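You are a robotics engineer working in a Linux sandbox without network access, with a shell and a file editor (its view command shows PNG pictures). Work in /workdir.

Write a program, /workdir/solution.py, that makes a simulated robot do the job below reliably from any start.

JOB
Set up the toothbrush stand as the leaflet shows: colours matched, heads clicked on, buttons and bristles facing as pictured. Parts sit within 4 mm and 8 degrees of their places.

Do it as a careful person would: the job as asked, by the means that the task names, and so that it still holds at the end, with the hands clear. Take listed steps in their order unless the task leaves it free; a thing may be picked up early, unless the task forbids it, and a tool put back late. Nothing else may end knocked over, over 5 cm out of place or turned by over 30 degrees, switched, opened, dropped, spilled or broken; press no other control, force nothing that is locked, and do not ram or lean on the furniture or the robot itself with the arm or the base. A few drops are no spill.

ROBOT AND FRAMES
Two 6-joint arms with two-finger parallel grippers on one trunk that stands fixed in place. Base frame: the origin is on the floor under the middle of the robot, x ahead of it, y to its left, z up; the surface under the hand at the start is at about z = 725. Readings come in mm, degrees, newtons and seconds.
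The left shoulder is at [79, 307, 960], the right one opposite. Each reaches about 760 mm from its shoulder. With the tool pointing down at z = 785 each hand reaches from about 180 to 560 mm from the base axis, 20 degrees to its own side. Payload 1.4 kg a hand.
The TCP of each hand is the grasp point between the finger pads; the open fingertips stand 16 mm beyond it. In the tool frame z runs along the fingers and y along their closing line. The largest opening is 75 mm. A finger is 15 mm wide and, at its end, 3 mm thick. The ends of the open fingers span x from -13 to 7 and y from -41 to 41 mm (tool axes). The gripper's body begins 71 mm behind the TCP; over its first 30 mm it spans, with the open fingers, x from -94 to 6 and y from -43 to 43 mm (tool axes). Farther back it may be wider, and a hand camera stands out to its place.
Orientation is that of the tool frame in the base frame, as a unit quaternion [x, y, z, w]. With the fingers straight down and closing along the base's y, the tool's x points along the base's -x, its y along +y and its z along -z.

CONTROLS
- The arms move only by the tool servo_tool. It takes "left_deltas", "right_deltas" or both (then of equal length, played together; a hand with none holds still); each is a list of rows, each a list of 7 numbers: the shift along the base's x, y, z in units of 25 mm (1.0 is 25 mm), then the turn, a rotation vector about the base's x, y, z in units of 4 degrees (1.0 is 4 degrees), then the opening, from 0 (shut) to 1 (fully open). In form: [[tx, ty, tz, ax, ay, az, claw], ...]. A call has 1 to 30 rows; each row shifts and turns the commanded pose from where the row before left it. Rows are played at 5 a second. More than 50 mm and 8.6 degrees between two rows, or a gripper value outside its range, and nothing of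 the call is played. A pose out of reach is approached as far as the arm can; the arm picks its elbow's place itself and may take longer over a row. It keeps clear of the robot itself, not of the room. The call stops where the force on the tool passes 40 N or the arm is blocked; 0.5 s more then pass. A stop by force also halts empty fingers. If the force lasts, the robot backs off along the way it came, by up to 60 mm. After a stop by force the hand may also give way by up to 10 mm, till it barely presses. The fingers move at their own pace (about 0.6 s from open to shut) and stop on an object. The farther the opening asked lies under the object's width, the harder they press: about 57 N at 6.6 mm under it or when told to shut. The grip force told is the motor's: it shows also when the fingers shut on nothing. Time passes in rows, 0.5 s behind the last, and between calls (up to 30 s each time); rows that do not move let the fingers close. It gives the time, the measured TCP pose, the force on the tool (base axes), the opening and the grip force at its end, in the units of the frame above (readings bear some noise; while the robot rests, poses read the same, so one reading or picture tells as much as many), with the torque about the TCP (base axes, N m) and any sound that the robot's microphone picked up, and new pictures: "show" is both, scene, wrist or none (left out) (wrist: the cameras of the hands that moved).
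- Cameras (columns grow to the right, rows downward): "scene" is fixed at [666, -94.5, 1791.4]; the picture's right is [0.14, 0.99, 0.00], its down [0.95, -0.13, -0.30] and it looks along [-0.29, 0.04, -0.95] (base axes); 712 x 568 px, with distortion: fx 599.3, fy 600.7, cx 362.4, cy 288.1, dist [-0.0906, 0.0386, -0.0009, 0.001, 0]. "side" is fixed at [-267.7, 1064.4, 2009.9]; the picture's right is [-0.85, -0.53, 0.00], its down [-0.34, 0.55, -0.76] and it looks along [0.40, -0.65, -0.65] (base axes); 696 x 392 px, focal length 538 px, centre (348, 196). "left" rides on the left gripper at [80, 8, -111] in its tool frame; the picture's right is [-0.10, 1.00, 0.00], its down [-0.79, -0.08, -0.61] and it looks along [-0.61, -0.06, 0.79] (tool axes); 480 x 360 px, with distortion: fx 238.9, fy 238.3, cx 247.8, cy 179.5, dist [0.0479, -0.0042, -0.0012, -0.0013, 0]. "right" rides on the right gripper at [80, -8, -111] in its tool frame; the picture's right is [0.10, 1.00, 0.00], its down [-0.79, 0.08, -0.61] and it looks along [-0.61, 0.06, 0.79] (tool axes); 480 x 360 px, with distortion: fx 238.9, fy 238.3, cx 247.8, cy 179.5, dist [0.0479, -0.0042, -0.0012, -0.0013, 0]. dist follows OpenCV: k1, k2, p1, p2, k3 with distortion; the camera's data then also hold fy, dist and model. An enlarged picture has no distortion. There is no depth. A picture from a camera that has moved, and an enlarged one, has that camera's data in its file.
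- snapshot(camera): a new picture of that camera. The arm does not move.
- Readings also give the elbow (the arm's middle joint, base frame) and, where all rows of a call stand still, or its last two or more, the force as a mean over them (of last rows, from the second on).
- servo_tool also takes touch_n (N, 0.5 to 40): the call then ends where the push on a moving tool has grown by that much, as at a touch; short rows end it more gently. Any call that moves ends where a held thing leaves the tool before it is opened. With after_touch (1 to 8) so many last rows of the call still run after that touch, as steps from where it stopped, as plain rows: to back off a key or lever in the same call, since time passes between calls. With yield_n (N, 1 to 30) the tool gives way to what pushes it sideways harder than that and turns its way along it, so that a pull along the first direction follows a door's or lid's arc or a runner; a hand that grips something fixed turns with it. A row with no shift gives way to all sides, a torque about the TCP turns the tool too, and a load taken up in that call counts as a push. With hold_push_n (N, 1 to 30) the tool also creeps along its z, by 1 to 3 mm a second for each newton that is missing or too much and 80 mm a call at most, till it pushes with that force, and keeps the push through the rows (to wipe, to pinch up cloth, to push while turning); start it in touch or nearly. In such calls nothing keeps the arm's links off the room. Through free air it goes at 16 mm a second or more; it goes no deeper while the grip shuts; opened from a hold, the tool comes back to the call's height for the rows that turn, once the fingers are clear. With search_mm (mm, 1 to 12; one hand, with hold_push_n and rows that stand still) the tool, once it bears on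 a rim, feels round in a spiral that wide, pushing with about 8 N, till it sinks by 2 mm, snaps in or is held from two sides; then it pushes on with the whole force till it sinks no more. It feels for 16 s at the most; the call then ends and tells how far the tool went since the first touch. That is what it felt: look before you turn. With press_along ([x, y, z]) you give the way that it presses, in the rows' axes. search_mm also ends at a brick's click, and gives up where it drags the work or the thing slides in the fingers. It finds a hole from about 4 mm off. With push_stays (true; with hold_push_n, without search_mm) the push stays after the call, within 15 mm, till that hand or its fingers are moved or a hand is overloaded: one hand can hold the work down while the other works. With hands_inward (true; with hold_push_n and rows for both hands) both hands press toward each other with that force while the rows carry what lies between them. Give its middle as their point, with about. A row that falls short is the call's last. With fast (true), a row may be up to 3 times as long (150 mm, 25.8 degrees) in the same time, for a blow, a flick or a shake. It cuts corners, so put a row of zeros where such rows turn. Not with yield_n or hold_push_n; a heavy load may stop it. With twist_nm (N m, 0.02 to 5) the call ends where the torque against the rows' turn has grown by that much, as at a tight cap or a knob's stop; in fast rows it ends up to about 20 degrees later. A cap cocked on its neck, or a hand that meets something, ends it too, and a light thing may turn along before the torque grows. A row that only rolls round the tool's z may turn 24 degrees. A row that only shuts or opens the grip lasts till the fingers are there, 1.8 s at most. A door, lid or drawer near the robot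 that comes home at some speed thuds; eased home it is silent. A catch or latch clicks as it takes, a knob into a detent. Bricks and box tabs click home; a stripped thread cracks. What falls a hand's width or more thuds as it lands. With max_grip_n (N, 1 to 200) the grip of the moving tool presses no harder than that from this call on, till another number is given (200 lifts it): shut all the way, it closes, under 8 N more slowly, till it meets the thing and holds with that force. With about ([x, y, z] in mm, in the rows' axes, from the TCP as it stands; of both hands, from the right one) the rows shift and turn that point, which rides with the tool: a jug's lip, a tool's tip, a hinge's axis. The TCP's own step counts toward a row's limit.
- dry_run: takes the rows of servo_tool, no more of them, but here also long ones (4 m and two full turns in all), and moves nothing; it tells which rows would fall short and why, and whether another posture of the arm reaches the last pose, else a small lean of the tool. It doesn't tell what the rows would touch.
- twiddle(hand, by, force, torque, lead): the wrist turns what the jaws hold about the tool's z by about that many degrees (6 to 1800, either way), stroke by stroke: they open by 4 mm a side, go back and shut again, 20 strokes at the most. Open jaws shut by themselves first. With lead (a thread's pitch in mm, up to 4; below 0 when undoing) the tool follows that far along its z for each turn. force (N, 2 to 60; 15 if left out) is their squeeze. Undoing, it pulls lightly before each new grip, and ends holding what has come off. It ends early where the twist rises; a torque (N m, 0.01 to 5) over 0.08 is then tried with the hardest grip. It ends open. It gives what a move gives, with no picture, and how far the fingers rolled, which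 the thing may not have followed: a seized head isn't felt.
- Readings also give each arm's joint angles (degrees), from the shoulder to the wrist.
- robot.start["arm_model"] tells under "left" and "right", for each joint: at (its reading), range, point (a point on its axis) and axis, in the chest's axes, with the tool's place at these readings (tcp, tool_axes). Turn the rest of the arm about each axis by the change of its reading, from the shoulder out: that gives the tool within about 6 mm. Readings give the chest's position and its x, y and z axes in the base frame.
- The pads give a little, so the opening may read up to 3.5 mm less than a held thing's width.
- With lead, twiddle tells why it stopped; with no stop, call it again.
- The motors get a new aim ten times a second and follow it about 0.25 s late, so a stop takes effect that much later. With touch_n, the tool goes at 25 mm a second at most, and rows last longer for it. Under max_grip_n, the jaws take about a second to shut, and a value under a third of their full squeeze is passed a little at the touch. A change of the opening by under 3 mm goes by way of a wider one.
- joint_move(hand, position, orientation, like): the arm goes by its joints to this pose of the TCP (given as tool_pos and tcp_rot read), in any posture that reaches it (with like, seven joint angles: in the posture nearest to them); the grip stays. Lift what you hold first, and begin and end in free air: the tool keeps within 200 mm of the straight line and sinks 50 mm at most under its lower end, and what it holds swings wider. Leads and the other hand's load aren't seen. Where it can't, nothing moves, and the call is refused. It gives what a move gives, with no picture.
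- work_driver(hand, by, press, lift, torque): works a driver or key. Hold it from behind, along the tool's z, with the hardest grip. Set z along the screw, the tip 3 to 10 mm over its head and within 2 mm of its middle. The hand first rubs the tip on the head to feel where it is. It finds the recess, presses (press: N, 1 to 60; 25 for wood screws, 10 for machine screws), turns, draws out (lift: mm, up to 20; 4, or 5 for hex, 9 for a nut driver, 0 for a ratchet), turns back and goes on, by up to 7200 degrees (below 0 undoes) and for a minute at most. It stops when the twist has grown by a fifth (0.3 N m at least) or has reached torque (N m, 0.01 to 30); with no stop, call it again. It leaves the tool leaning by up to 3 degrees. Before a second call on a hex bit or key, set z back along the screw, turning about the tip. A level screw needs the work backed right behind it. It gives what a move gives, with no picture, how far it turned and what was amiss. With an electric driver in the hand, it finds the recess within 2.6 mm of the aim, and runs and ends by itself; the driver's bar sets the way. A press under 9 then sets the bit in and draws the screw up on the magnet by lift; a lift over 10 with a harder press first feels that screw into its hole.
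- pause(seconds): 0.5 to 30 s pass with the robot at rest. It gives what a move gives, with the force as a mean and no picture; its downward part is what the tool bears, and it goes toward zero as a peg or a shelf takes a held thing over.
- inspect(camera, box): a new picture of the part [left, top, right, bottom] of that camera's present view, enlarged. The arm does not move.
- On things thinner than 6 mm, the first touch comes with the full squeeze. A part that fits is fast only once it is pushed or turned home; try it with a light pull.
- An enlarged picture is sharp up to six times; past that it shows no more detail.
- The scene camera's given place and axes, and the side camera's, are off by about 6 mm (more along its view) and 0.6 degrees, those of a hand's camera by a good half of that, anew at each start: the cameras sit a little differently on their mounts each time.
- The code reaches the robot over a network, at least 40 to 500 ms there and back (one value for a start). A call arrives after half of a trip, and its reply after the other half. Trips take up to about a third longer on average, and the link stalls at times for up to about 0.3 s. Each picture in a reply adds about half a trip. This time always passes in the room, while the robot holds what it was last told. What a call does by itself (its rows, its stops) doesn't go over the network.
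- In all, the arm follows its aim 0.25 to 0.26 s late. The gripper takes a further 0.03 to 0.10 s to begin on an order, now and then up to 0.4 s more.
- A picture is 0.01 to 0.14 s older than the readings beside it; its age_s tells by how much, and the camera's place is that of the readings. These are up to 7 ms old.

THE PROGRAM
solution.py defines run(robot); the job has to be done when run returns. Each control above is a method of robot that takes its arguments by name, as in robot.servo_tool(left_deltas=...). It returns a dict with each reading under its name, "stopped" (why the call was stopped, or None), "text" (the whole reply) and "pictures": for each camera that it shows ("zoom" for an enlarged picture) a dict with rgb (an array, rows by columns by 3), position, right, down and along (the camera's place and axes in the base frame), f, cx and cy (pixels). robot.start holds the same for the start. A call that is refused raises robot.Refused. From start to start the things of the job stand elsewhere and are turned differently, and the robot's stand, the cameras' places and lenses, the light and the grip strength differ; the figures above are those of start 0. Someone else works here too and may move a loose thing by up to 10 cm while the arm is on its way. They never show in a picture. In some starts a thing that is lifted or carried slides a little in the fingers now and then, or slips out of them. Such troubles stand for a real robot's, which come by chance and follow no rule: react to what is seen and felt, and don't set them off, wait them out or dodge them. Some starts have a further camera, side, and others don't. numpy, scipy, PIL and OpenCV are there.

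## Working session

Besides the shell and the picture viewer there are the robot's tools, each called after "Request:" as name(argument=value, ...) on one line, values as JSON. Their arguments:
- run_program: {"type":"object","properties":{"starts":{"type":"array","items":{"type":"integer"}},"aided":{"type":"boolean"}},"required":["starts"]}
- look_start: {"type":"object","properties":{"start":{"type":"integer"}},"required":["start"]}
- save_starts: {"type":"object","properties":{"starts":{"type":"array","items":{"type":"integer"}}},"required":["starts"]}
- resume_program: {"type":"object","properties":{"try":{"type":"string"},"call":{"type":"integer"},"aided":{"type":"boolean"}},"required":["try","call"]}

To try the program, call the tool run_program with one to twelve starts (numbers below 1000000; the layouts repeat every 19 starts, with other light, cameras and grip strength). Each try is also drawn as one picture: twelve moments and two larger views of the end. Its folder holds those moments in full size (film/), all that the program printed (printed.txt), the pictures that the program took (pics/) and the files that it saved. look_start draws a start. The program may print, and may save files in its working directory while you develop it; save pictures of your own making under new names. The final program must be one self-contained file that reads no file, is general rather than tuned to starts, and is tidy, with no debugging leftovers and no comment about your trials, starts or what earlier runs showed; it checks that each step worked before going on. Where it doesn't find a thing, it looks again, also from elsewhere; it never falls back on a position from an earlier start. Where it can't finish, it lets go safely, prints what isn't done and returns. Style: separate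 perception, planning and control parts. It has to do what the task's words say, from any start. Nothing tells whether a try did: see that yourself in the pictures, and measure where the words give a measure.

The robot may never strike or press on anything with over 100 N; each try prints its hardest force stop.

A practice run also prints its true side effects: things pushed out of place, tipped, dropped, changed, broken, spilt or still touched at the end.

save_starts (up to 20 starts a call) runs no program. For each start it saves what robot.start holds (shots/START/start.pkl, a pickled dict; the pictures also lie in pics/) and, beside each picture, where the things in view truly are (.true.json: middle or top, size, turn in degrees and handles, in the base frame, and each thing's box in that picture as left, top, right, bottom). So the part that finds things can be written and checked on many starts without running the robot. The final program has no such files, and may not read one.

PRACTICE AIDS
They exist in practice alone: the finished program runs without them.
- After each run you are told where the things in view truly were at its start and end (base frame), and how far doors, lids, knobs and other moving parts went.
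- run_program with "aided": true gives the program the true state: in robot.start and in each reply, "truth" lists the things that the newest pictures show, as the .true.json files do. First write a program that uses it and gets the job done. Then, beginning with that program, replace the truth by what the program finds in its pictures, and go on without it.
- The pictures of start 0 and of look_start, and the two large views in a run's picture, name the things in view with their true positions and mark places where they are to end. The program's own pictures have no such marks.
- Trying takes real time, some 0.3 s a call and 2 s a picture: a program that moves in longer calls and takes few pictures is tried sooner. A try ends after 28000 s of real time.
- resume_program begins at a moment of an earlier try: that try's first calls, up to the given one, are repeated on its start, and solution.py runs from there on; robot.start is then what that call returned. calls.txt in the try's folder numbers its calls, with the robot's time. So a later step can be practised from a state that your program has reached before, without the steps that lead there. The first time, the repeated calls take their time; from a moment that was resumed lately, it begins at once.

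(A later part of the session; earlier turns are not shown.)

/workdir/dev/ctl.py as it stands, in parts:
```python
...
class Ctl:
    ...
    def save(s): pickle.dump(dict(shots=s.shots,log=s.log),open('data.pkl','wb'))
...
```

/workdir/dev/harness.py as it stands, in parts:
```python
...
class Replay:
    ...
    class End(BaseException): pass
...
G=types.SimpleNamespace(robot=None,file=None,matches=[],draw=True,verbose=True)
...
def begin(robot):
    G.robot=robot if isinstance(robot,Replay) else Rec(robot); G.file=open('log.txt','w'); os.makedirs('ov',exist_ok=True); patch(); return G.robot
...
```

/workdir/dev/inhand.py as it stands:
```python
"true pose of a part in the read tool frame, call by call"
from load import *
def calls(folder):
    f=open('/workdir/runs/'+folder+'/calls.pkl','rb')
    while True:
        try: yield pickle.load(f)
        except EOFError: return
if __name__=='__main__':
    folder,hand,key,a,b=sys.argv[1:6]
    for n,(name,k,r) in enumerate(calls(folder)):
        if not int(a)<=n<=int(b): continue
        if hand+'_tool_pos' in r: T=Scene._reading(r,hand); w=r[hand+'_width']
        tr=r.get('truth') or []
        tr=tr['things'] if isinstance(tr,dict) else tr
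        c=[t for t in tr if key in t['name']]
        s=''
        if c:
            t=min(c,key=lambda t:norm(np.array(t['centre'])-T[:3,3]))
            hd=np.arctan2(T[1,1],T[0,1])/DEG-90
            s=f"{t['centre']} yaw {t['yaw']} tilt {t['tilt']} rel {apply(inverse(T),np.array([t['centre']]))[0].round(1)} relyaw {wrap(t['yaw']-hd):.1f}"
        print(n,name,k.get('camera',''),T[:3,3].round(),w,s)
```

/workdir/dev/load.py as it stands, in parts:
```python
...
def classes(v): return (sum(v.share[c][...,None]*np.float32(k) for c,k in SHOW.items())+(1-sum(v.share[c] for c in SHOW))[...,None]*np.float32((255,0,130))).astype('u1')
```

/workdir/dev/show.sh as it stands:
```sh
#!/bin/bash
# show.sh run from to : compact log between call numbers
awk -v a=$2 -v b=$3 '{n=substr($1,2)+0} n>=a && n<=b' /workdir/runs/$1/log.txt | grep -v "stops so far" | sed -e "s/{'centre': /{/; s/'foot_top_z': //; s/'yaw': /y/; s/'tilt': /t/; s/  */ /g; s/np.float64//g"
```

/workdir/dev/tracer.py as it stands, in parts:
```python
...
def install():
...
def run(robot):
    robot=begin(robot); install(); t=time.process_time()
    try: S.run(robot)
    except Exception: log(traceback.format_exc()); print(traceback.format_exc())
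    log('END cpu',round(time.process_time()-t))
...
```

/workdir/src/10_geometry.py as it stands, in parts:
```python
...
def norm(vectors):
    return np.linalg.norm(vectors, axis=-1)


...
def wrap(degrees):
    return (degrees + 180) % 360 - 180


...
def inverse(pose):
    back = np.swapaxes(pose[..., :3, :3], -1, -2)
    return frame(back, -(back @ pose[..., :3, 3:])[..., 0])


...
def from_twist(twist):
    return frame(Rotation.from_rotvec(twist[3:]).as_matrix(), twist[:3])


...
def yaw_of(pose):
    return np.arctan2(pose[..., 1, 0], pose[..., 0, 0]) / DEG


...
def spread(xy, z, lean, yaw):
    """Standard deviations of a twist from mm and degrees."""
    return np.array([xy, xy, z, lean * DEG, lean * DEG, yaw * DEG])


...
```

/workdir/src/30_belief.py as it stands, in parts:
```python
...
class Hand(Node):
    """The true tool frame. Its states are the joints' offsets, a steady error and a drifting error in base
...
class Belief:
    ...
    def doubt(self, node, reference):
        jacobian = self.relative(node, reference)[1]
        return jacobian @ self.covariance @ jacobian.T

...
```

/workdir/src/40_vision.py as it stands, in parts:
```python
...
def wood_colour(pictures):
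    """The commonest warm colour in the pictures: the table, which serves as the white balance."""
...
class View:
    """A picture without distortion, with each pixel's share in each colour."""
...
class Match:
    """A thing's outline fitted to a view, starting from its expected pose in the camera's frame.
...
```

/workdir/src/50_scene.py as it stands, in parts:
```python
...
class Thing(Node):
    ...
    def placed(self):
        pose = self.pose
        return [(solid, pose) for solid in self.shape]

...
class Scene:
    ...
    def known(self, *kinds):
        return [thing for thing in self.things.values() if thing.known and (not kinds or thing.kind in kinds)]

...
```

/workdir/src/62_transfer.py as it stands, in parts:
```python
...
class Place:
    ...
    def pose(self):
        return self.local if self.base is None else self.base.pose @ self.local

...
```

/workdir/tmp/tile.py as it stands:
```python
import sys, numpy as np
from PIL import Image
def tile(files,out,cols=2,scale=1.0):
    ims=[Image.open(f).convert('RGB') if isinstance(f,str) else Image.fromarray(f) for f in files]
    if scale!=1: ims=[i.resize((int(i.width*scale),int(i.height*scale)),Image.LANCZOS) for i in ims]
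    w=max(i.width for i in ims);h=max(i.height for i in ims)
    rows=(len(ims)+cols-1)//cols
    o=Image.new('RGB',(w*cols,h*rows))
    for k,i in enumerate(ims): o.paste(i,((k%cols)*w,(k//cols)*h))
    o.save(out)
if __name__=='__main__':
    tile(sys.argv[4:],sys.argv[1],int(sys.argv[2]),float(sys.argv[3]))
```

```bash
cd /workdir; dev/show.sh 013_start38 236 380 | grep -E "see (left|right) z" | grep -E "head:[0-9]{3}|head:[6-9][0-9]" | cut -c1-150 | head -30; cat dev/shape.py | head -60
```

```text
[241 507s] see right z fihead:275/0.80/0 sehead:202/0.83/1 rack:28/1.00/2
[243 511s] see right z fihead:284/0.70/1 sehead:175/0.68/1w rack:21/1.00/1
[245 514s] see right z fihead:288/0.70/1 sehead:178/0.72/1w rack:23/1.00/1
[248 518s] see right z fihead:157/0.48/24w - sehead:190/0.81/0w rack:21/1.00/3
[258 552s] see left z puhand:30/0.83/3w thhead:117/0.90/3 grhand:18/0.33/1 - sehead:95/0.92/2 orhand:14/1.00/1w - fihead:57/0.96/0 grring:25/0.96/4w -
[259 552s] see right z disp:239/0.99/2 beak:120/0.93/0 grhand:76/0.41/29w - fihead:86/0.63/2w - orhand:80/0.24/11w - grring:56/0.07/1w MISS orring:35/
[261 556s] see left z thhead:110/0.92/1 puhand:37/0.65/0 sehead:97/0.91/2 grhand:18/0.39/1 - orhand:20/0.65/3w - fihead:46/0.96/0 grring:28/0.89/4w - 
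[262 556s] see right z disp:241/0.98/1 beak:120/0.91/1 grhand:75/0.33/21w - fihead:85/0.64/1w - orhand:10/0.10/0 - grring:55/0.11/1w MISS orring:35/0.
[264 560s] see left z thhead:113/0.91/0 puhand:37/0.70/0 sehead:97/0.89/2 grhand:18/0.39/1 - orhand:19/0.68/2w - fihead:55/0.96/4 grring:24/1.00/4w - 
[265 560s] see right z disp:243/0.99/0 beak:120/0.92/1 grhand:76/0.33/24w MISS fihead:86/0.65/1w - orhand:9/0.11/0 - grring:55/0.11/1w MISS orring:35/
[267 564s] see left z thhead:108/0.94/0 puhand:38/0.66/0 sehead:96/0.89/1 grhand:18/0.33/1 - orhand:20/0.65/2w - fihead:38/0.95/0 grring:25/0.92/4w - 
[268 564s] see right z disp:244/0.98/2 beak:120/0.93/0 grhand:76/0.32/22w MISS fihead:85/0.68/2w - orhand:10/0.00/0 - grring:55/0.09/1w MISS orring:35
[270 568s] see left z thhead:108/0.94/0 sehead:95/0.92/1 puhand:38/0.79/0w grhand:17/0.35/2 - orhand:20/0.60/2w - fihead:41/0.93/1 grring:26/0.92/4w -
[271 568s] see right z disp:245/0.99/1 beak:120/0.92/0 grhand:76/0.29/22w - fihead:88/0.56/4 - orhand:41/0.24/6w - grring:56/0.05/1w MISS orring:34/0.
[279 583s] see left z puhand:45/0.78/0w thhead:113/0.93/1 sehead:98/0.91/0 grhand:31/0.94/1 orhand:14/1.00/0w fihead:34/0.91/1 grring:51/0.90/0 rack:8
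[280 583s] see right z disp:244/0.99/2 beak:120/1.00/2 grhand:45/1.00/0 orhand:26/1.00/0 fihead:91/0.60/3w - grring:63/0.98/1 orring:26/1.00/0 hold:10
[282 587s] see left z puhand:41/0.85/0 thhead:112/0.92/0 grhand:33/0.91/0w sehead:95/0.91/1 orhand:21/0.95/0w fihead:56/0.96/0 grring:48/0.94/0 puring
[283 587s] see right z disp:248/0.99/0 beak:120/1.00/0 grhand:45/1.00/0 orhand:28/1.00/0 fihead:87/0.60/3w - grring:64/0.92/1 orring:28/1.00/0 hold:12
[285 591s] see left z puhand:39/0.87/0 thhead:112/0.90/0 grhand:33/0.85/0 sehead:95/0.89/0 orhand:30/0.80/0w fihead:48/0.96/0 grring:46/0.87/0 puring:
[286 591s] see right z disp:249/0.99/1 beak:120/0.98/0 grhand:45/1.00/1 orhand:31/1.00/0 fihead:84/0.58/0 - grring:62/0.94/0 orring:28/1.00/1 hold:11/
[288 594s] see left z puhand:38/0.92/0 thhead:111/0.94/0 sehead:95/0.93/0 grhand:30/0.87/0 orhand:14/1.00/0w fihead:53/0.96/0 grring:47/0.94/0 puring:
[289 594s] see right z disp:249/0.99/0 beak:120/1.00/0 grhand:47/1.00/0 orhand:27/1.00/0 fihead:85/0.60/2w - grring:64/0.94/0 orring:27/1.00/1 hold:11
[291 598s] see left z puhand:39/0.87/0 thhead:111/0.94/0 sehead:96/0.85/0 grhand:30/0.90/0 orhand:29/0.76/0w fihead:48/0.96/2 grring:49/0.88/0 puring:
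[292 598s] see right z disp:249/0.98/0 beak:120/1.00/0 grhand:47/1.00/0 orhand:27/0.96/0 fihead:89/0.61/1w - grring:62/0.98/0 orring:27/1.00/0 hold:9/
[300 614s] see right z disp:266/0.98/2 beak:99/0.99/0 fihead:265/0.75/0w orhand:32/0.94/0 grhand:16/1.00/0 - orring:46/1.00/0 grring:38/0.84/0
[307 637s] see right z sehead:274/0.80/1w thhead:204/0.81/0 rack:28/1.00/1
[309 641s] see right z sehead:257/0.40/4w - thhead:192/0.62/0w rack:22/1.00/0
[312 646s] see right z sehead:172/0.37/12w - thhead:200/0.82/1w rack:34/1.00/2
[320 670s] see left z fihead:87/0.89/2 sehead:27/0.93/0 orring:42/0.95/0w puhand:13/1.00/0 - grring:41/0.85/0 grhand:11/1.00/0 - orhand:22/0.68/0 puri
[321 670s] see right z disp:64/0.97/1 beak:60/0.98/1 orhand:58/0.97/1 sehead:84/0.71/2w - puhand:24/0.83/1 grhand:20/1.00/0 orring:62/0.98/2 fihead:52
from calib import *
P0=dict(sf=12.,sb=1.5,sx0=-115.,sx1=-61.,sx2=-7.,sx3=47.,sy=0.,sr=18.75,sr3=18.75,st=35.,hf=6.,rf=8.,
 h0=12.6,h1=13.,h2=13.2,h3=12.9,h4=12.3,h5=11.7,h6=9.1,hs=123.,nr=4.7,nz=131.,br=4.8,bz=80.,by=14.,
 rr=9.,rh=8.,e0=6.7,e1=6.5,e2=5.9,e3=3.8,e4=3.2,ez=34.,dr=6.5,dz=64.5,db=-3.,df=2.,tf=12.,tr=6.3,ey=0.,
 pr=14.,p1=30.,p2=40.,p3=96.,p4=100.,p5=12.6,cr=12.,cz=107.,ct=9.,k0=28.,k1=24.)
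def models(p):
    g=types.SimpleNamespace(**p); M={}
    M['stand']=[plate('slate',305,80,g.sf,g.sb)]+[lathe(c,[(r,g.sf),(r,g.st)],shift(x,g.sy)) for c,x,r in zip(SOCKET_X,(g.sx0,g.sx1,g.sx2,g.sx3),(g.sr,g.sr,g.sr,g.sr3))]+[lathe('steel',[(6,12),(6,60)],shift(110),False)]
    M['holder']=[plate('white',200,70,g.hf,.5)]+holder_solids()[1:]
    M['rack']=[plate('sky',150,100,g.rf,.5)]
    for c in COLOURS:
        M['handle '+c]=[lathe(c,[(g.h0,0),(g.h1,35),(g.h2,70),(g.h3,90),(g.h4,104),(g.h5,111),(g.h6,g.hs)]),lathe('white',[(g.nr,g.hs),(g.nr,g.nz)]),lathe('steel',[(2,g.nz),(2,148)],traced=False),lathe('white',[(g.br,g.by-1.5),(g.br,g.by)],facing_front(g.bz))]
        M['ring '+c]=[lathe(c,[(g.rr,0),(g.rr,g.rh)])]
    E=shift(y=g.ey)
    M['head']=[lathe('white',[(g.e0,0),(g.e1,10),(g.e2,20),(g.e3,g.ez)],E),lathe('white',[(g.e3,g.ez),(g.e4,60)],E),lathe('white',[(g.dr,g.db),(g.dr,g.df)],E@facing_front(g.dz)),lathe('bristle',[(g.tr,g.df),(g.tr,g.tf)],E@facing_front(g.dz))]
    M['dispenser']=[lathe('white',[(g.pr,0),(g.pr,g.p1)]),lathe('teal',[(g.pr,g.p1),(g.pr,g.p2)]),lathe('white',[(g.pr,g.p2),(g.pr,g.p3),(g.p5,g.p4)]),lathe('teal',[(g.cr,g.p4),(g.cr,g.cz),(g.ct,116)])]
    M['beaker']=[lathe('yellow',[(g.k0,0),(g.k1,76)])]
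    return M
def key(n): return 'ring '+n.solids[0].colour if n.name=='ring' else n.name
def signed(view,solid,pose,px):
    uv=view.project(apply(pose,solid.points)); h=uv[cv2.convexHull(uv.astype('f4'),returnPoints=False).ravel()]
    e=np.roll(h,-1,0)-h; k=norm(e)>1e-3; n=unit(e[k])@[[0,-1],[1,0]]
    return (px@n.T-(h[k]*n).sum(1)).max(1)
def groups():
    "yield (start, things, wood, hand, [shots sharing a pose])"
    D=pickle.load(open('/workdir/runs/005_start0/data.pkl','rb')); st=pickle.load(open('/workdir/shots/0/start.pkl','rb')); T=nodes_from_truth(truth_things(0))
    for base in ('l1','l2','l3','r1','r2','r3','r4'):
        h='left' if base[0]=='l' else 'right'; wood=wood_colour([st['pictures'][h]]+[x['pic'] for x in D['shots'] if x['name'][0]==h[0]])
        yield 0,T,wood,h,[x for x in D['shots'] if x['name'].startswith(base)]
    for s in STARTS:
        D=pickle.load(open(f'/workdir/runs/008_start{s}/data.pkl','rb')); T=nodes_from_truth(truth_things(s))
        for h in HANDS:
            L=[x for x in D['shots'] if x['name'].endswith(h)]; wood=wood_colour([x['pic'] for x in L])
            for x in L: yield s,T,wood,h,[x]
STARTS=(0,1,2,3,4,5,6,7,8,9,13,14)
if __name__=='__main__':
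    f='/workdir/dev/shape.json'; p=dict(P0); p.update(json.load(open(f)) if os.path.exists(f) else {}); K=list(p); M=models(p)
    Md=[models({**p,k:p[k]+.05}) for k in K]; nk=len(K)
    A=np.zeros((nk,nk)); B=np.zeros(nk); poses=[]; cols={}
    for s,T,wood,h,L in groups():
        for t in T: t.solids=M[key(t)]
        extra=grip_solids(L[0]['read'],h,L[0]['pic']); v=View(L[0]['pic'],None,wood)
        b,cam,out=fit_picture(v,L[0]['pic'],T,extra)
        good=sum(m.count for n,m,_ in out if m.support>.6); bad=sum(m.count for n,m,_ in out if m.support<=.6)
        if good<150 or bad>.3*good: print('skip',s,L[0]['name'],good,bad); continue
        obs=[(v,n,m,po) for n,m,po in out]
        for z in L[1:]:
            vz=View(z['pic'],None,wood)
            for n in b.nodes[1:]:
                po,J=b.relative(n,cam); m=Match(vz,n.solids,po,J@b.covariance@J.T+np.diag(spread(.5,.5,.2,1)**2),extra+[(x,inverse(cam.pose)@o.pose) for o in b.nodes[1:] if o is not n for x in o.solids])
                if m.count: obs.append((vz,n,m,po@from_twist(m.twist)))
        poses.append((s,h,L[0]['name'],picture_pose(L[0]['pic']),cam.pose,b.covariance[:6,:6],L[0]['read']))
        ns=b.nodes[1:]; N=nk+6+6*len(ns)+len(L); H=np.zeros((N,N)); g=np.zeros(N); views={}
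        for i,(n,t) in enumerate(zip(ns,T)):
            sl=nk+6+6*i+np.arange(6); w=1/spread(.35,.15,.1,.35)**2; H[sl,sl]+=w; g[sl]-=w*to_twist(inverse(t.local)@n.local)
        H[range(N-len(L),N),range(N-len(L),N)]+=1/.3**2; H[range(nk,nk+6),range(nk,nk+6)]+=1e-4
        for vv,n,m,po in obs:
            if m.support<.55: continue
            o=m.outline; px=vv.project(apply(po,o.points)); off,q=o.edges(vv,px,3.); e=px+off[:,None]*o.normals
            for c in set(o.colours):
```

```bash
cd /workdir/dev; cat > dbg1.py <<'E'
from tracer import *
A,B=int(sys.argv[2]),int(sys.argv[3])
os.makedirs('/workdir/tmp/replay',exist_ok=True); os.chdir('/workdir/tmp/replay')
robot=begin(Replay('/workdir/runs/'+sys.argv[1])); install(); G.draw=False
f=S.Scene._follow
def g(sc,view,thing):
    if robot.n>B: raise Replay.End('done')
    before={n.name+str(type(n).__name__):n.pose.copy() for n in sc.belief.nodes}
    cam=view.camera
    d=np.sqrt(np.diag(sc.belief.doubt(thing,cam)))
    f(sc,view,thing)
    if robot.n>=A:
        ms=[m for m in G.matches if m.count]
        print(robot.n,cam.name,thing.name,'sd',d[:3].round(1),[(m.count,round(m.support,2),round(m.surprise),(m.twist[:3]).round(1).tolist()) for m in ms],
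          'moved',{n.name[:5]:(n.pose[:3,3]-before[n.name+type(n).__name__][:3,3]).round(1).tolist() for n in (sc.hands['left'],sc.things['stand'],sc.things['dispenser']) })
S.Scene._follow=g
try: S.run(robot)
except Replay.End as e: print(e)
E
time python3 dbg1.py 013_start36 216 216 2>&1 | sed 's/np.float64//g; s/np.int64//g' | cut -c1-260
```

```text
216 left dispenser sd [2.1 2.2 2.1] [((136), (0.95), 7, [-1.1, 1.4, -0.4])] moved {'left': [1.9, -0.8, 0.2], 'stand': [-0.0, 0.0, 0.0], 'dispe': [-0.0, 0.0, 0.0]}
216 left stand sd [0.9 0.8 0.9] [((124), (0.71), 3, [0.7, 1.0, -1.0]), ((89), (0.98), 9, [14.5, 1.0, -0.9])] moved {'left': [-0.0, 0.8, -0.4], 'stand': [-1.1, -14.1, 0.0], 'dispe': [0.0, 0.0, 0.0]}
216 left green handle sd [1.7 0.3 0.8] [((67), (1.0), 1, [0.6, -0.2, -0.3])] moved {'left': [-0.2, 0.2, -0.1], 'stand': [-0.1, -0.5, -0.0], 'dispe': [0.0, 0.0, -0.0]}
216 left beaker sd [1.2 1.3 1.1] [((51), (0.98), 2, [0.7, -0.5, 1.4])] moved {'left': [0.5, -0.4, 0.6], 'stand': [-0.2, 1.5, -0.0], 'dispe': [-0.0, 0.0, -0.0]}
216 left rack sd [0.7 0.5 0.7] [((19), (1.0), 0, [-0.0, 0.1, 0.2])] moved {'left': [0.1, -0.1, 0.1], 'stand': [-0.0, 0.0, -0.0], 'dispe': [-0.0, -0.0, -0.0]}
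216 left holder sd [0.6 0.6 0.6] [((31), (1.0), 1, [-0.2, -0.1, -0.5])] moved {'left': [0.1, 0.1, 0.4], 'stand': [-0.1, -0.0, 0.0], 'dispe': [-0.0, -0.0, 0.0]}
216 left green ring sd [0.6 0.8 0.5] [((12), (0.75), 1, [-0.1, -0.4, -0.3])] moved {'left': [-0.0, 0.1, 0.0], 'stand': [-0.1, -0.5, -0.1], 'dispe': [0.0, -0.0, -0.0]}
216 left first head sd [1.  1.8 1.9] [((2), (0.0), 0, [-0.0, -0.3, 0.4])] moved {'left': [0.0, 0.0, 0.0], 'stand': [0.0, 0.0, 0.0], 'dispe': [0.0, 0.0, 0.0]}
216 left orange ring sd [0.6 0.8 0.4] [] moved {'left': [0.0, 0.0, 0.0], 'stand': [0.0, 0.0, 0.0], 'dispe': [0.0, 0.0, 0.0]}
216 left purple ring sd [0.7 0.8 0.4] [] moved {'left': [0.0, 0.0, 0.0], 'stand': [0.0, 0.0, 0.0], 'dispe': [0.0, 0.0, 0.0]}
done
real	1m37.344s
user	1m36.075s
sys	0m0.648s
```

```bash
cd /workdir/dev; cat > pic.py <<'E'
"pic.py run call x0 y0 x1 y1 [k]: crop of a call's picture beside its colour classes"
from inhand import *
def get(folder,N):
    hist={}
    for n,(name,k,r) in enumerate(calls(folder)):
        for c,p in r['pictures'].items():
            cam=k.get('camera',c)
            if c!='zoom' and len(hist.setdefault(cam,[]))<5: hist[cam].append(dict(p,rgb=cv2.imdecode(p['rgb'],1)))
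            if n==N: return View(dict(p,rgb=cv2.imdecode(p['rgb'],1)),None,wood_colour(hist[cam]))
if __name__=='__main__':
    v=get(sys.argv[1],int(sys.argv[2])); x0,y0,x1,y1=map(int,sys.argv[3:7]); k=float(sys.argv[7]) if len(sys.argv)>7 else 4
    im=np.hstack([v.rgb.astype('u1')[y0:y1,x0:x1],classes(v)[y0:y1,x0:x1]])
    Image.fromarray(cv2.resize(im,None,fx=k,fy=k,interpolation=cv2.INTER_CUBIC)).save('/workdir/tmp/a.png')
E
python3 pic.py 013_start36 216 240 110 350 260 4
```

```text
(no output)
```

View /workdir/tmp/a.png

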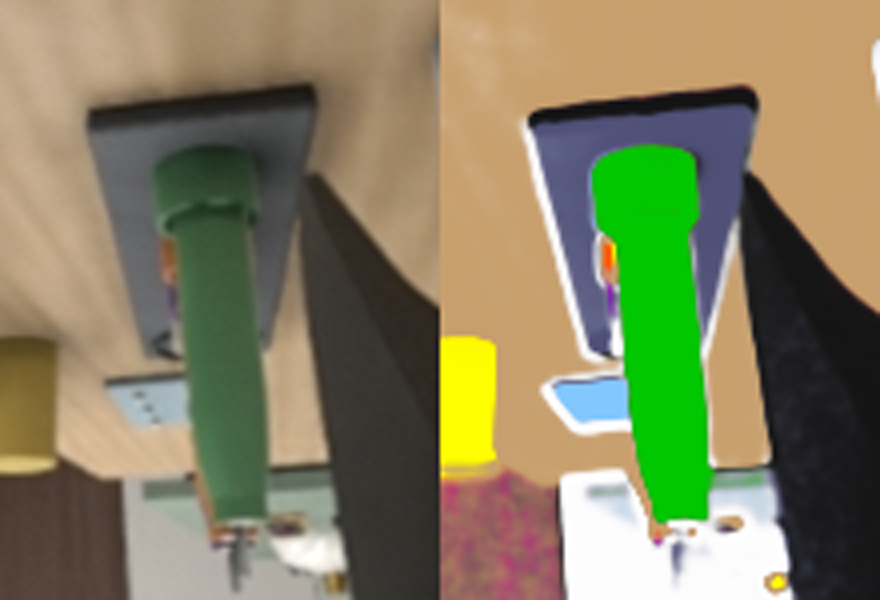

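```bash
cd /workdir; python3 tmp/tile.py tmp/a.png 3 1.2 runs/013_start38/ov/{0241_right,0245_right,0248_right,0258_left,0300_right,0309_right}.jpg
```

```text
(no output)
```

View /workdir/tmp/a.png

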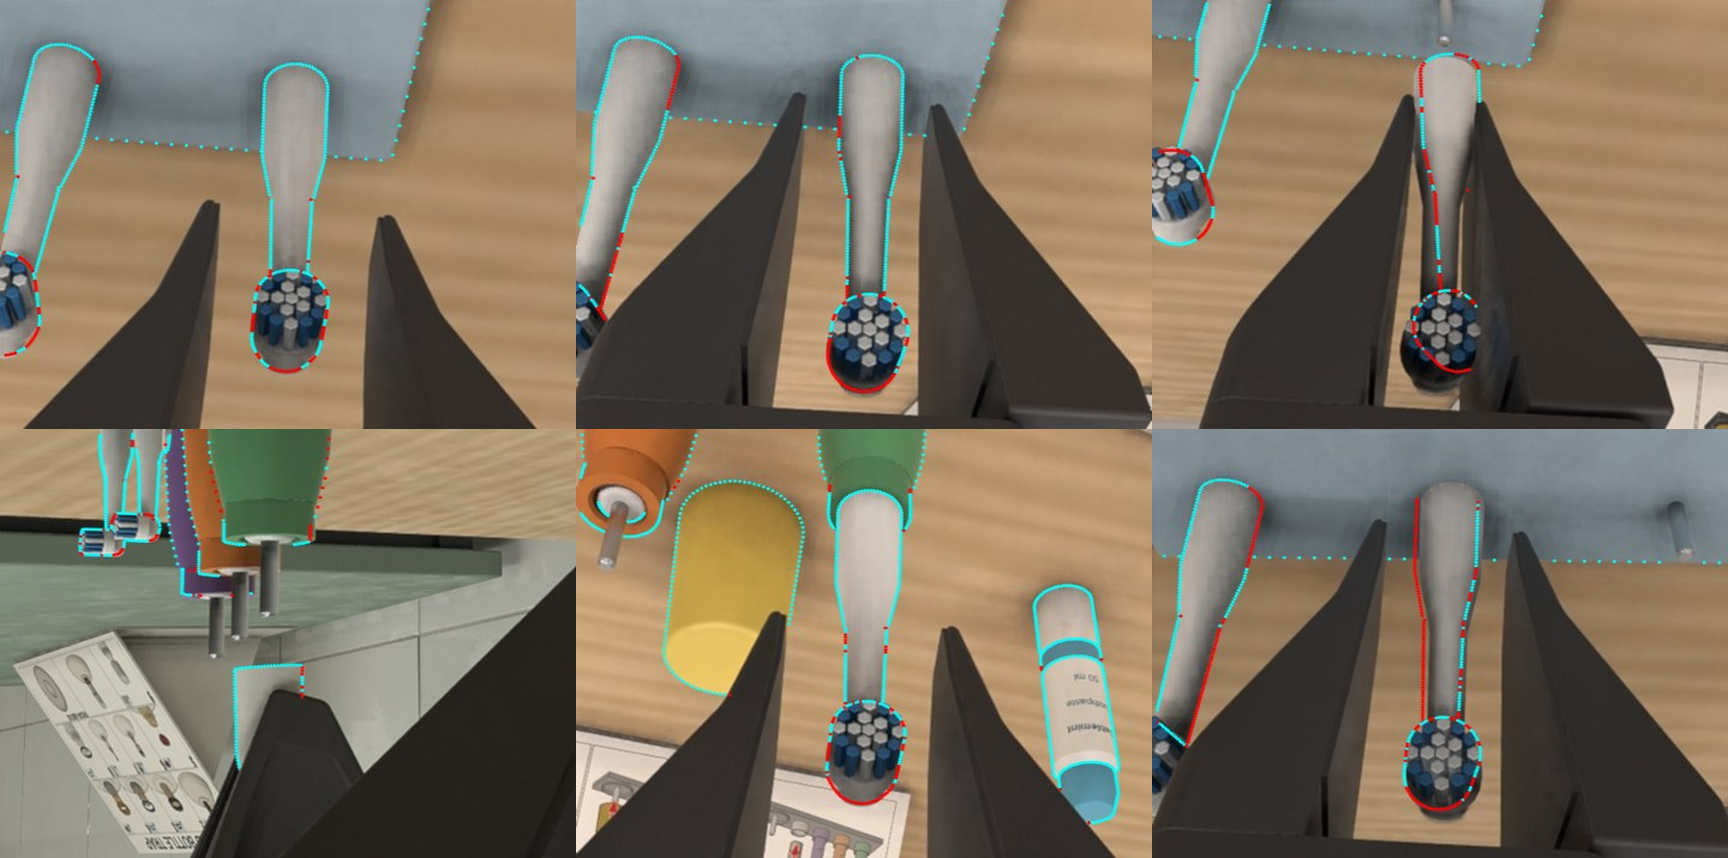

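```bash
cd /workdir/dev; python3 - <<'E'
from pic import *
ims=[]
for run,n in (('013_start38',309),('013_start38',248),('013_start36',219),('013_start30',300)):
    v=get(run,n); ims.append(np.vstack([v.rgb.astype('u1')[:,120:380],classes(v)[:,120:380]]))
    if n==309:
        for y in (20,60,100,150,200): print(y,v.features[y,205:285:8].round(2).tolist())
Image.fromarray(np.hstack([i[:700] for i in ims])).save('/workdir/tmp/a.png')
E
```

```text
20 [[-0.28999999165534973, 0.3100000023841858, -0.09000000357627869], [-0.30000001192092896, 0.3199999928474426, -0.10000000149011612], [-0.28999999165534973, 0.3100000023841858, -0.10000000149011612], [-0.28999999165534973, 0.3199999928474426, -0.10000000149011612], [-0.28999999165534973, 0.3199999928474426, -0.07000000029802322], [-0.2800000011920929, 0.3199999928474426, -0.07999999821186066], [-0.28999999165534973, 0.3199999928474426, -0.10000000149011612], [-0.28999999165534973, 0.3199999928474426, -0.10000000149011612], [-0.28999999165534973, 0.3100000023841858, -0.05999999865889549], [-0.28999999165534973, 0.3100000023841858, -0.05999999865889549]]
60 [[-0.28999999165534973, 0.3100000023841858, -0.27000001072883606], [-0.2800000011920929, 0.3199999928474426, -0.4399999976158142], [-0.27000001072883606, 0.3199999928474426, -0.6600000262260437], [-0.17000000178813934, 0.25, -0.23000000417232513], [-0.17000000178813934, 0.25, -0.03999999910593033], [-0.17000000178813934, 0.23999999463558197, 0.029999999329447746], [-0.18000000715255737, 0.25, 0.0], [-0.18000000715255737, 0.25, -0.03999999910593033], [-0.17000000178813934, 0.23999999463558197, -0.18000000715255737], [-0.25999999046325684, 0.3100000023841858, -0.4300000071525574]]
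100 [[-0.28999999165534973, 0.3100000023841858, -0.5899999737739563], [-0.30000001192092896, 0.30000001192092896, -0.6800000071525574], [-0.2800000011920929, 0.30000001192092896, -0.6899999976158142], [-0.17000000178813934, 0.23999999463558197, -0.28999999165534973], [-0.1599999964237213, 0.23999999463558197, -0.019999999552965164], [-0.1599999964237213, 0.25, 0.05000000074505806], [-0.17000000178813934, 0.23999999463558197, 0.03999999910593033], [-0.1599999964237213, 0.25, -0.019999999552965164], [-0.18000000715255737, 0.25, -0.18000000715255737], [-0.28999999165534973, 0.3199999928474426, -0.550000011920929]]
150 [[-0.0, 0.009999999776482582, -0.20999999344348907], [0.0, 0.009999999776482582, -0.20999999344348907], [-0.0, 0.0, -0.20999999344348907], [-0.10999999940395355, 0.18000000715255737, -0.6100000143051147], [-0.15000000596046448, 0.23000000417232513, -0.1599999964237213], [-0.17000000178813934, 0.23999999463558197, 0.009999999776482582], [-0.17000000178813934, 0.23999999463558197, -0.05999999865889549], [-0.17000000178813934, 0.23000000417232513, -0.33000001311302185], [-0.019999999552965164, 0.03999999910593033, -0.15000000596046448], [-0.009999999776482582, 0.019999999552965164, -0.1599999964237213]]
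200 [[-0.0, 0.009999999776482582, -0.18000000715255737], [-0.0, 0.0, -0.1899999976158142], [-0.0, 0.0, -0.1899999976158142], [-0.019999999552965164, 0.05000000074505806, -0.23999999463558197], [-0.14000000059604645, 0.23000000417232513, -0.28999999165534973], [-0.17000000178813934, 0.23000000417232513, -0.019999999552965164], [-0.1599999964237213, 0.23999999463558197, -0.17000000178813934], [-0.07000000029802322, 0.12999999523162842, -0.4300000071525574], [0.0, 0.0, -0.1599999964237213], [0.0, 0.009999999776482582, -0.17000000178813934]]
```

View /workdir/tmp/a.png

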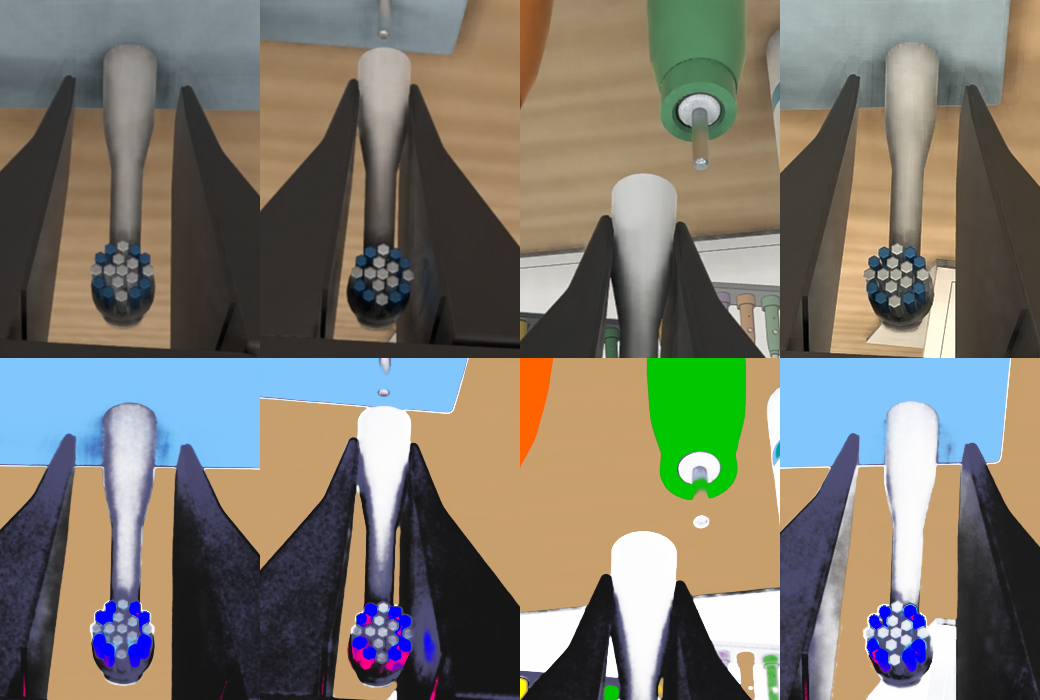

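```bash
cd /workdir/dev; cp -r ../src ../tmp/src_013; cat > dump.py <<'E'
"dump.py run lastcall: the scene's state after each picture, for the bench"
from tracer import *
run_,last=sys.argv[1],int(sys.argv[2])
os.makedirs('/workdir/tmp/replay_'+run_,exist_ok=True); os.chdir('/workdir/tmp/replay_'+run_)
robot=begin(Replay('/workdir/runs/'+run_)); G.draw=False
see=S.Scene.see; out=[]
def g(sc,name,picture,enlarged=False,**k):
    if robot.n>last: raise Replay.End('done')
    v=see(sc,name,picture,enlarged,**k)
    if v is not None and robot.n>0:
        out.append(dict(n=robot.n,name=name,zoom=enlarged,pic=dict(picture,rgb=cv2.imencode('.png',picture['rgb'])[1]),wood=sc.wood[name],cam=v.camera.pose,
          things={t.name:(t.kind,t.label,t.pose,t.faced,t.parent.name if t.parent else None) for t in sc.known()},
          hands={h.name:(h.errors,h.reading,h.opening) for h in sc.hands.values()},truth=robot.last.get('truth')))
    return v
S.Scene.see=g
try: S.run(robot)
except Replay.End as e: print(e)
pickle.dump(out,open(f'/workdir/tmp/bench_{run_}.pkl','wb')); print(len(out))
E
(python3 dump.py 013_start38 560; python3 dump.py 013_start30 336) > ../tmp/d1.txt 2>&1 &
(python3 dump.py 013_start36 500; python3 dump.py 013_start21 480) > ../tmp/d2.txt 2>&1 &
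./show.sh 013_start21 0 520 | grep -vE " see | move |aligned|gripped" | cut -c1-170; wait; tail -2 ../tmp/d1.txt ../tmp/d2.txt
```

```text
[12 22s] AROUND lost: []
[12 22s] SLIDES job 23.1 [ 458. 114. -171.] [(array([ 312., -7., -111.]), (9.0), [])] 5s
[12 22s] SLIDE right hd-170 t20 at[48. 0. 40.] [ 312. -7. -111.]
[30 86s] slid to [ 320. -6. -116.] {[321.0, -2.0, 755.0], y-116.0, t0, [725.0, 785.0]}
[31 86s] PLAN green handle 0.0 left hd-23 t20 at[321. 252. 841.] 1s
[45 117s] lifted hd91 t20 at[ -0. -1. 108.] plan hd90 t20 at[ 0. 0. 109.] {[320.0, 253.0, 830.0], y-113.0, t0, [756.0, 904.0]}
[45 117s] set 0.0 ('stand', 'hd-25 t19 at[370. 101. 845.]') 0s
[68 163s] PUT green handle rel [-0.9 -0.9 -1. ] rot [-0.6 0.1 0.5] sd [0.2 0.5 0.7] {[372.0, 105.0, 811.0], y-115.0, t0, [737.0, 885.0]}
[69 163s] PLAN orange handle 0.1 left hd-13 t20 at[370. 371. 840.] 1s
[81 191s] lifted hd99 t20 at[ 0. -1. 109.] plan hd100 t20 at[ 0. 0. 109.] {[368.0, 374.0, 830.0], y-113.0, t1, [756.0, 904.0]}
[81 191s] set 0.0 ('stand', 'hd-17 t19 at[345. 51. 845.]') 0s
[81 191s] way left 59 10.6s
[96 236s] PUT orange handle rel [-0.2 -1.4 -1.1] rot [-0.6 0.1 -0.7] sd [0.2 0.5 0.7] {[348.0, 55.0, 811.0], y-117.0, t0, [737.0, 885.0]}
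[97 236s] PLAN purple handle 0.1 left hd-13 t20 at[345. 311. 841.] 1s
[107 263s] lifted hd99 t20 at[ 0. -1. 110.] plan hd100 t20 at[ 0. 0. 109.] {[343.0, 313.0, 829.0], y-113.0, t0, [755.0, 903.0]}
[107 263s] set 0.1 ('stand', 'hd-17 t20 at[322. 1. 847.]') 0s
[107 263s] way left 69 4.9s
[127 310s] PUT purple handle rel [ 0.2 -1.3 -1. ] rot [-0.6 -0.2 -0.4] sd [0.2 0.6 0.7] {[324.0, 5.0, 811.0], y-116.0, t0, [737.0, 885.0]}
[128 310s] PLAN green ring 1.3 right hd39 t20 at[379. -47. 743.] 1s
[143 351s] lifted hd39 t20 at[-1. -0. 18.] plan hd40 t20 at[-1. -1. 19.] {[382.0, -41.0, 756.0], y95.0, t0, [752.0, 760.0]}
[143 351s] set 0.3 ('green handle', 'hd64 t20 at[370. 101. 877.]') 0s
[143 351s] way right 52 4.1s
[151 381s] second view ['left'] ['hd-40 t32 at[241. 235. 893.]']
[189 431s] PUT green ring rel [-1.1 -0.2 0.3] rot [-0.4 -0. -2. ] sd [0.8 0.7 1. ] {[372.0, 105.0, 863.0], y121.0, t0, [859.0, 867.0]}
[190 431s] PLAN orange ring 1.3 right hd-9 t20 at[ 491. -385. 743.] 0s
[204 459s] lifted hd-9 t20 at[-0. 0. 18.] plan hd-10 t20 at[-1. 0. 19.] {[493.0, -378.0, 754.0], y-22.0, t0, [750.0, 758.0]}
[204 459s] set 0.3 ('orange handle', 'hd65 t20 at[346. 52. 878.]') 0s
[212 490s] !! ["left hand out of reach, approached as far as the arm can: row 4 (row 4: the arm would meet the robot's body; short by 6.0 mm and 1.0 degrees)"]
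[213 490s] second view ['left'] ['hd-20 t31 at[261. 213. 893.]']
[242 534s] PUT orange ring rel [-2.7 0. 2.6] rot [ 0.1 0. -0.8] sd [1. 0.2 0.9] {[348.0, 55.0, 863.0], y52.0, t0, [859.0, 867.0]}
[243 534s] PLAN orange ring 0.5 right hd63 t20 at[345. 48. 881.] 1s
[258 567s] lifted hd-9 t20 at[-2. 1. 19.] plan hd-10 t20 at[-1. 0. 19.] {[349.0, 56.0, 889.0], y52.0, t0, [885.0, 893.0]}
[258 567s] set 0.3 ('orange handle', 'hd64 t20 at[345. 50. 879.]') 0s
[263 582s] !! ["left hand out of reach, approached as far as the arm can: row 1 (row 1: the arm would meet the robot's body; short by 10.0 mm and 2.0 degrees)"]
[264 582s] second view ['left'] ['hd-9 t27 at[259. 242. 920.]']
[278 604s] PUT orange ring rel [-0.7 -0.3 0.6] rot [ 0.2 -0.1 0.3] sd [1. 0.3 1. ] {[348.0, 55.0, 863.0], y54.0, t0, [859.0, 867.0]}
[279 604s] PLAN purple ring 1.3 right hd9 t20 at[ 540. -269. 743.] 1s
[289 626s] lifted hd10 t20 at[-1. -0. 17.] plan hd10 t20 at[-1. -0. 19.] {[542.0, -263.0, 753.0], y-175.0, t0, [749.0, 757.0]}
[289 626s] set 0.3 ('purple handle', 'hd64 t20 at[322. 2. 877.]') 0s
[294 636s] second view ['left'] ['hd-9 t27 at[258. 241. 919.]']
[314 667s] PUT purple ring rel [ 0.2 0.8 -0.8] rot [-0.6 -0.5 -0.5] sd [1.2 0.3 1.2] {[323.0, 5.0, 863.0], y-120.0, t0, [859.0, 867.0]}
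[315 667s] PLAN first head 1.7 right hd36 t30 at[ 426. -194. 758.] 1s
[325 696s] lifted hd100 t30 at[ 2. -3. 25.] plan hd100 t30 at[ 0. -3. 24.] {[428.0, -191.0, 795.0], y-66.0, t0, [759.0, 830.0]}
[325 696s] set 0.7 ('green handle', 'hd-11 t30 at[368. 102. 893.]') 0s
[334 731s] second view ['left'] ['hd-92 t38 at[449. 304. 856.]']
[340 746s] !! ['heard: snap']
[345 752s] PUT first head rel [ 0.3 0.4 -0.3] rot [ 0.4 0.6 -5.7] sd [0.4 0.9 0.9] {[370.0, 106.0, 903.0], y-117.0, t1, [867.0, 939.0]}
[346 752s] PLAN second head 1.2 right hd29 t20 at[ 451. -238. 758.] 1s
[346 752s] way right 60 4.8s
[357 788s] lifted hd90 t20 at[-0. 1. 24.] plan hd90 t20 at[-0. -1. 24.] {[452.0, -233.0, 794.0], y-61.0, t0, [759.0, 830.0]}
[357 788s] set 0.9 ('orange handle', 'hd-22 t20 at[347. 52. 892.]') 0s
[363 802s] second view ['left'] ['hd-92 t38 at[450. 303. 855.]']
[375 826s] !! ['heard: snap']
[380 832s] PUT second head rel [-0. -0.3 0. ] rot [ 0.3 0.2 -3.4] sd [0.2 0.7 0.7] {[345.0, 56.0, 903.0], y-116.0, t1, [867.0, 938.0]}
[381 832s] PLAN third head 0.9 right hd28 t20 at[ 474. -283. 758.] 0s
[381 832s] way right 47 4.8s
[394 868s] lifted hd90 t20 at[ 1. -1. 25.] plan hd90 t20 at[-0. -1. 24.] {[475.0, -278.0, 795.0], y-62.0, t0, [759.0, 830.0]}
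[394 868s] set 0.5 ('purple handle', 'hd-26 t20 at[322. 2. 893.]') 0s
[399 881s] second view ['left'] ['hd-92 t38 at[449. 302. 855.]']
[411 899s] TROUBLE in insert : the purple handle is not where it was
[412 904s] Trying again: the purple handle is not where it was.
[413 905s] set 0.5 ('purple handle', 'hd-25 t20 at[317. -13. 894.]') 0s
[418 912s] second view ['left'] ['hd-92 t38 at[450. 302. 855.]']
[445 959s] TROUBLE in insert : the purple handle is not where it was
[446 964s] Trying again: the purple handle is not where it was.
[447 965s] set 0.5 ('purple handle', 'hd-25 t20 at[318. -12. 894.]') 0s
[452 972s] second view ['left'] ['hd-92 t38 at[450. 302. 854.]']tail: option used in invalid context -- 2
```

```bash
cd /workdir/dev; cat ../tmp/d1.txt ../tmp/d2.txt | grep -v Trying; cat > bench.py <<'E'
"bench.py [kinds]: matches on the dumped pictures, by kind"
from load import *
import collections
KEY={'stand':'toothbrush stand','holder':'handle holder','rack':'brush head rack','dispenser':'toothpaste dispenser','beaker':'rinsing beaker','handle':'toothbrush handle','ring':'marker ring','head':'brush head'}
def frames_(runs,zoom=None):
    for run in runs:
        for d in pickle.load(open(f'/workdir/tmp/bench_{run}.pkl','rb')):
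            if zoom is not None and d['zoom']!=zoom: continue
            d['run']=run; yield d
_T={}
def setup(d):
    v=View(dict(d['pic'],rgb=cv2.imdecode(d['pic']['rgb'],1)),None,d['wood']); back=inverse(d['cam']); nodes=[]
    for n,(kind,label,pose,faced,par) in d['things'].items():
        t=_T.get(n) or _T.setdefault(n,Thing(kind,label)); t.local,t.faced,t.par=pose,faced,par; nodes.append(t)
    hands=[]
    for n,(e,r,o) in d['hands'].items():
        h=_T.get(n) or _T.setdefault(n,Hand(n,r)); h.errors,h.reading,h.opening=e,r,o; hands.append(h)
    others=lambda t:[(s,back@p) for x in nodes+hands if x is not t for s,p in x.placed()]
    return v,back,nodes,others
def truth(d,t):
    T=d['truth'] or []; T=T['things'] if isinstance(T,dict) else T
    c=[x for x in T if x['name']==KEY[t.kind] and norm(np.array(x['centre'][:2])-t.pose[:2,3])<22]
    return min(c,key=lambda x:norm(np.array(x['centre'][:2])-t.pose[:2,3])) if c else None
RUNS=['013_start38','013_start36','013_start30','013_start21']
if __name__=='__main__':
    kinds=sys.argv[1].split(','); st=collections.defaultdict(list)
    for d in frames_(RUNS):
        if not any(k in kinds for k,*_ in d['things'].values()): continue
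        v,back,nodes,others=setup(d)
        for t in nodes:
            if t.kind not in kinds: continue
            m=Match(v,t.shape,back@t.pose,np.diag(spread(1,1,.7,6 if t.kind in('head','handle') else 1)**2),others(t))
            if m.count<20: continue
            tr=truth(d,t); e=wrap(yaw_of(t.pose@from_twist(m.twist))-tr['yaw']) if tr and not t.round else np.nan
            sd=np.sqrt(np.linalg.inv(m.information+np.diag(spread(1,1,.7,60)**-2))[5,5])/DEG
            st[t.kind,'held' if t.par in HANDS else '','zoom' if d['zoom'] else '',d['name'] in HANDS].append((m.support,m.count,e,sd,d['n'],int(d['run'][-2:])))
    for k,a in sorted(st.items()):
        a=np.array(a); ok=(a[:,0]>.75)&(a[:,3]<3)&np.isfinite(a[:,2])
        print(k,len(a),'support',np.percentile(a[:,0],(10,25,50)).round(2),'count',np.median(a[:,1]),'yaw',ok.sum(),np.percentile(a[ok,2],(2,16,50,84,98)).round(1) if ok.any() else '',np.median(a[ok,3]).round(1) if ok.any() else '')
    pickle.dump(dict(st),open('/workdir/tmp/bench_out.pkl','wb'))
E
time python3 bench.py head,stand,beaker,dispenser,ring,handle
```

```text
done
243
done
155
Not done: ['first head', 'second head']
181
done
228
('beaker', '', '', False) 46 support [0.94 0.97 0.98] count 59.0 yaw 0  
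('beaker', '', '', True) 170 support [0.96 0.98 0.99] count 68.5 yaw 0  
('beaker', '', 'zoom', True) 106 support [0.92 0.96 0.98] count 57.0 yaw 0  
('beaker', 'held', '', True) 8 support [0.94 0.94 0.95] count 118.5 yaw 0  
('beaker', 'held', 'zoom', True) 30 support [0.93 0.93 0.95] count 86.0 yaw 0  
('dispenser', '', '', False) 50 support [0.91 0.94 0.96] count 98.0 yaw 0  
('dispenser', '', '', True) 192 support [0.9  0.94 0.96] count 99.5 yaw 0  
('dispenser', '', 'zoom', True) 152 support [0.93 0.96 0.98] count 107.0 yaw 0  
('dispenser', 'held', '', True) 4 support [0.71 0.71 0.72] count 243.5 yaw 0  
('dispenser', 'held', 'zoom', True) 5 support [0.68 0.68 0.84] count 162.0 yaw 0  
('handle', '', '', False) 120 support [0.87 0.9  0.94] count 51.0 yaw 25 [-1.4 -0.5  0.2  0.9  2.7] 2.2
('handle', '', '', True) 526 support [0.92 0.96 0.98] count 76.0 yaw 340 [-3.2 -1.4 -0.2  0.9  2.3] 1.2
('handle', '', 'zoom', True) 474 support [0.08 0.87 0.95] count 60.5 yaw 176 [-5.4 -2.8 -0.2  2.7  7.7] 1.1
('handle', 'held', '', True) 24 support [0.83 0.85 0.91] count 123.0 yaw 22 [-2.6 -2.  -0.6  0.4  1.2] 1.0
('handle', 'held', 'zoom', True) 34 support [0.83 0.91 0.98] count 35.0 yaw 13 [-4.9 -3.2 -2.3  0.5  1.1] 0.9
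('head', '', '', False) 85 support [0.73 0.77 0.82] count 36.0 yaw 0  
('head', '', '', True) 337 support [0.67 0.73 0.8 ] count 47.0 yaw 82 [-4.9 -3.4 -1.   3.5  5.5] 1.9
('head', '', 'zoom', True) 219 support [0.46 0.77 0.85] count 134.0 yaw 65 [-6.4 -1.5 -0.   3.8  7.6] 2.0
('head', 'held', '', True) 33 support [0.46 0.55 0.62] count 93.0 yaw 0  
('head', 'held', 'zoom', True) 105 support [0.52 0.55 0.69] count 78.0 yaw 0  
('ring', '', '', True) 204 support [0.86 0.91 0.95] count 25.0 yaw 0  
('ring', '', 'zoom', True) 379 support [0.17 0.85 0.95] count 41.0 yaw 0  
('ring', 'held', '', True) 28 support [0.97 1.   1.  ] count 38.0 yaw 0  
('ring', 'held', 'zoom', True) 105 support [0.91 0.94 0.97] count 88.0 yaw 0  
('stand', '', '', False) 55 support [0.88 0.9  0.93] count 176.0 yaw 55 [-0.6 -0.5 -0.   0.2  0.3] 0.1
('stand', '', '', True) 233 support [0.82 0.89 0.93] count 161.0 yaw 222 [-0.9 -0.7  0.   0.2  0.6] 0.1
('stand', '', 'zoom', True) 149 support [0.81 0.86 0.94] count 167.0 yaw 148 [-0.9 -0.7 -0.   0.2  0.3] 0.1
('stand', 'held', '', True) 3 support [0.82 0.84 0.89] count 348.0 yaw 3 [-0.3 -0.3 -0.1  0.1  0.1] 0.1
real	5m34.360s
user	5m28.468s
sys	0m4.648s
```

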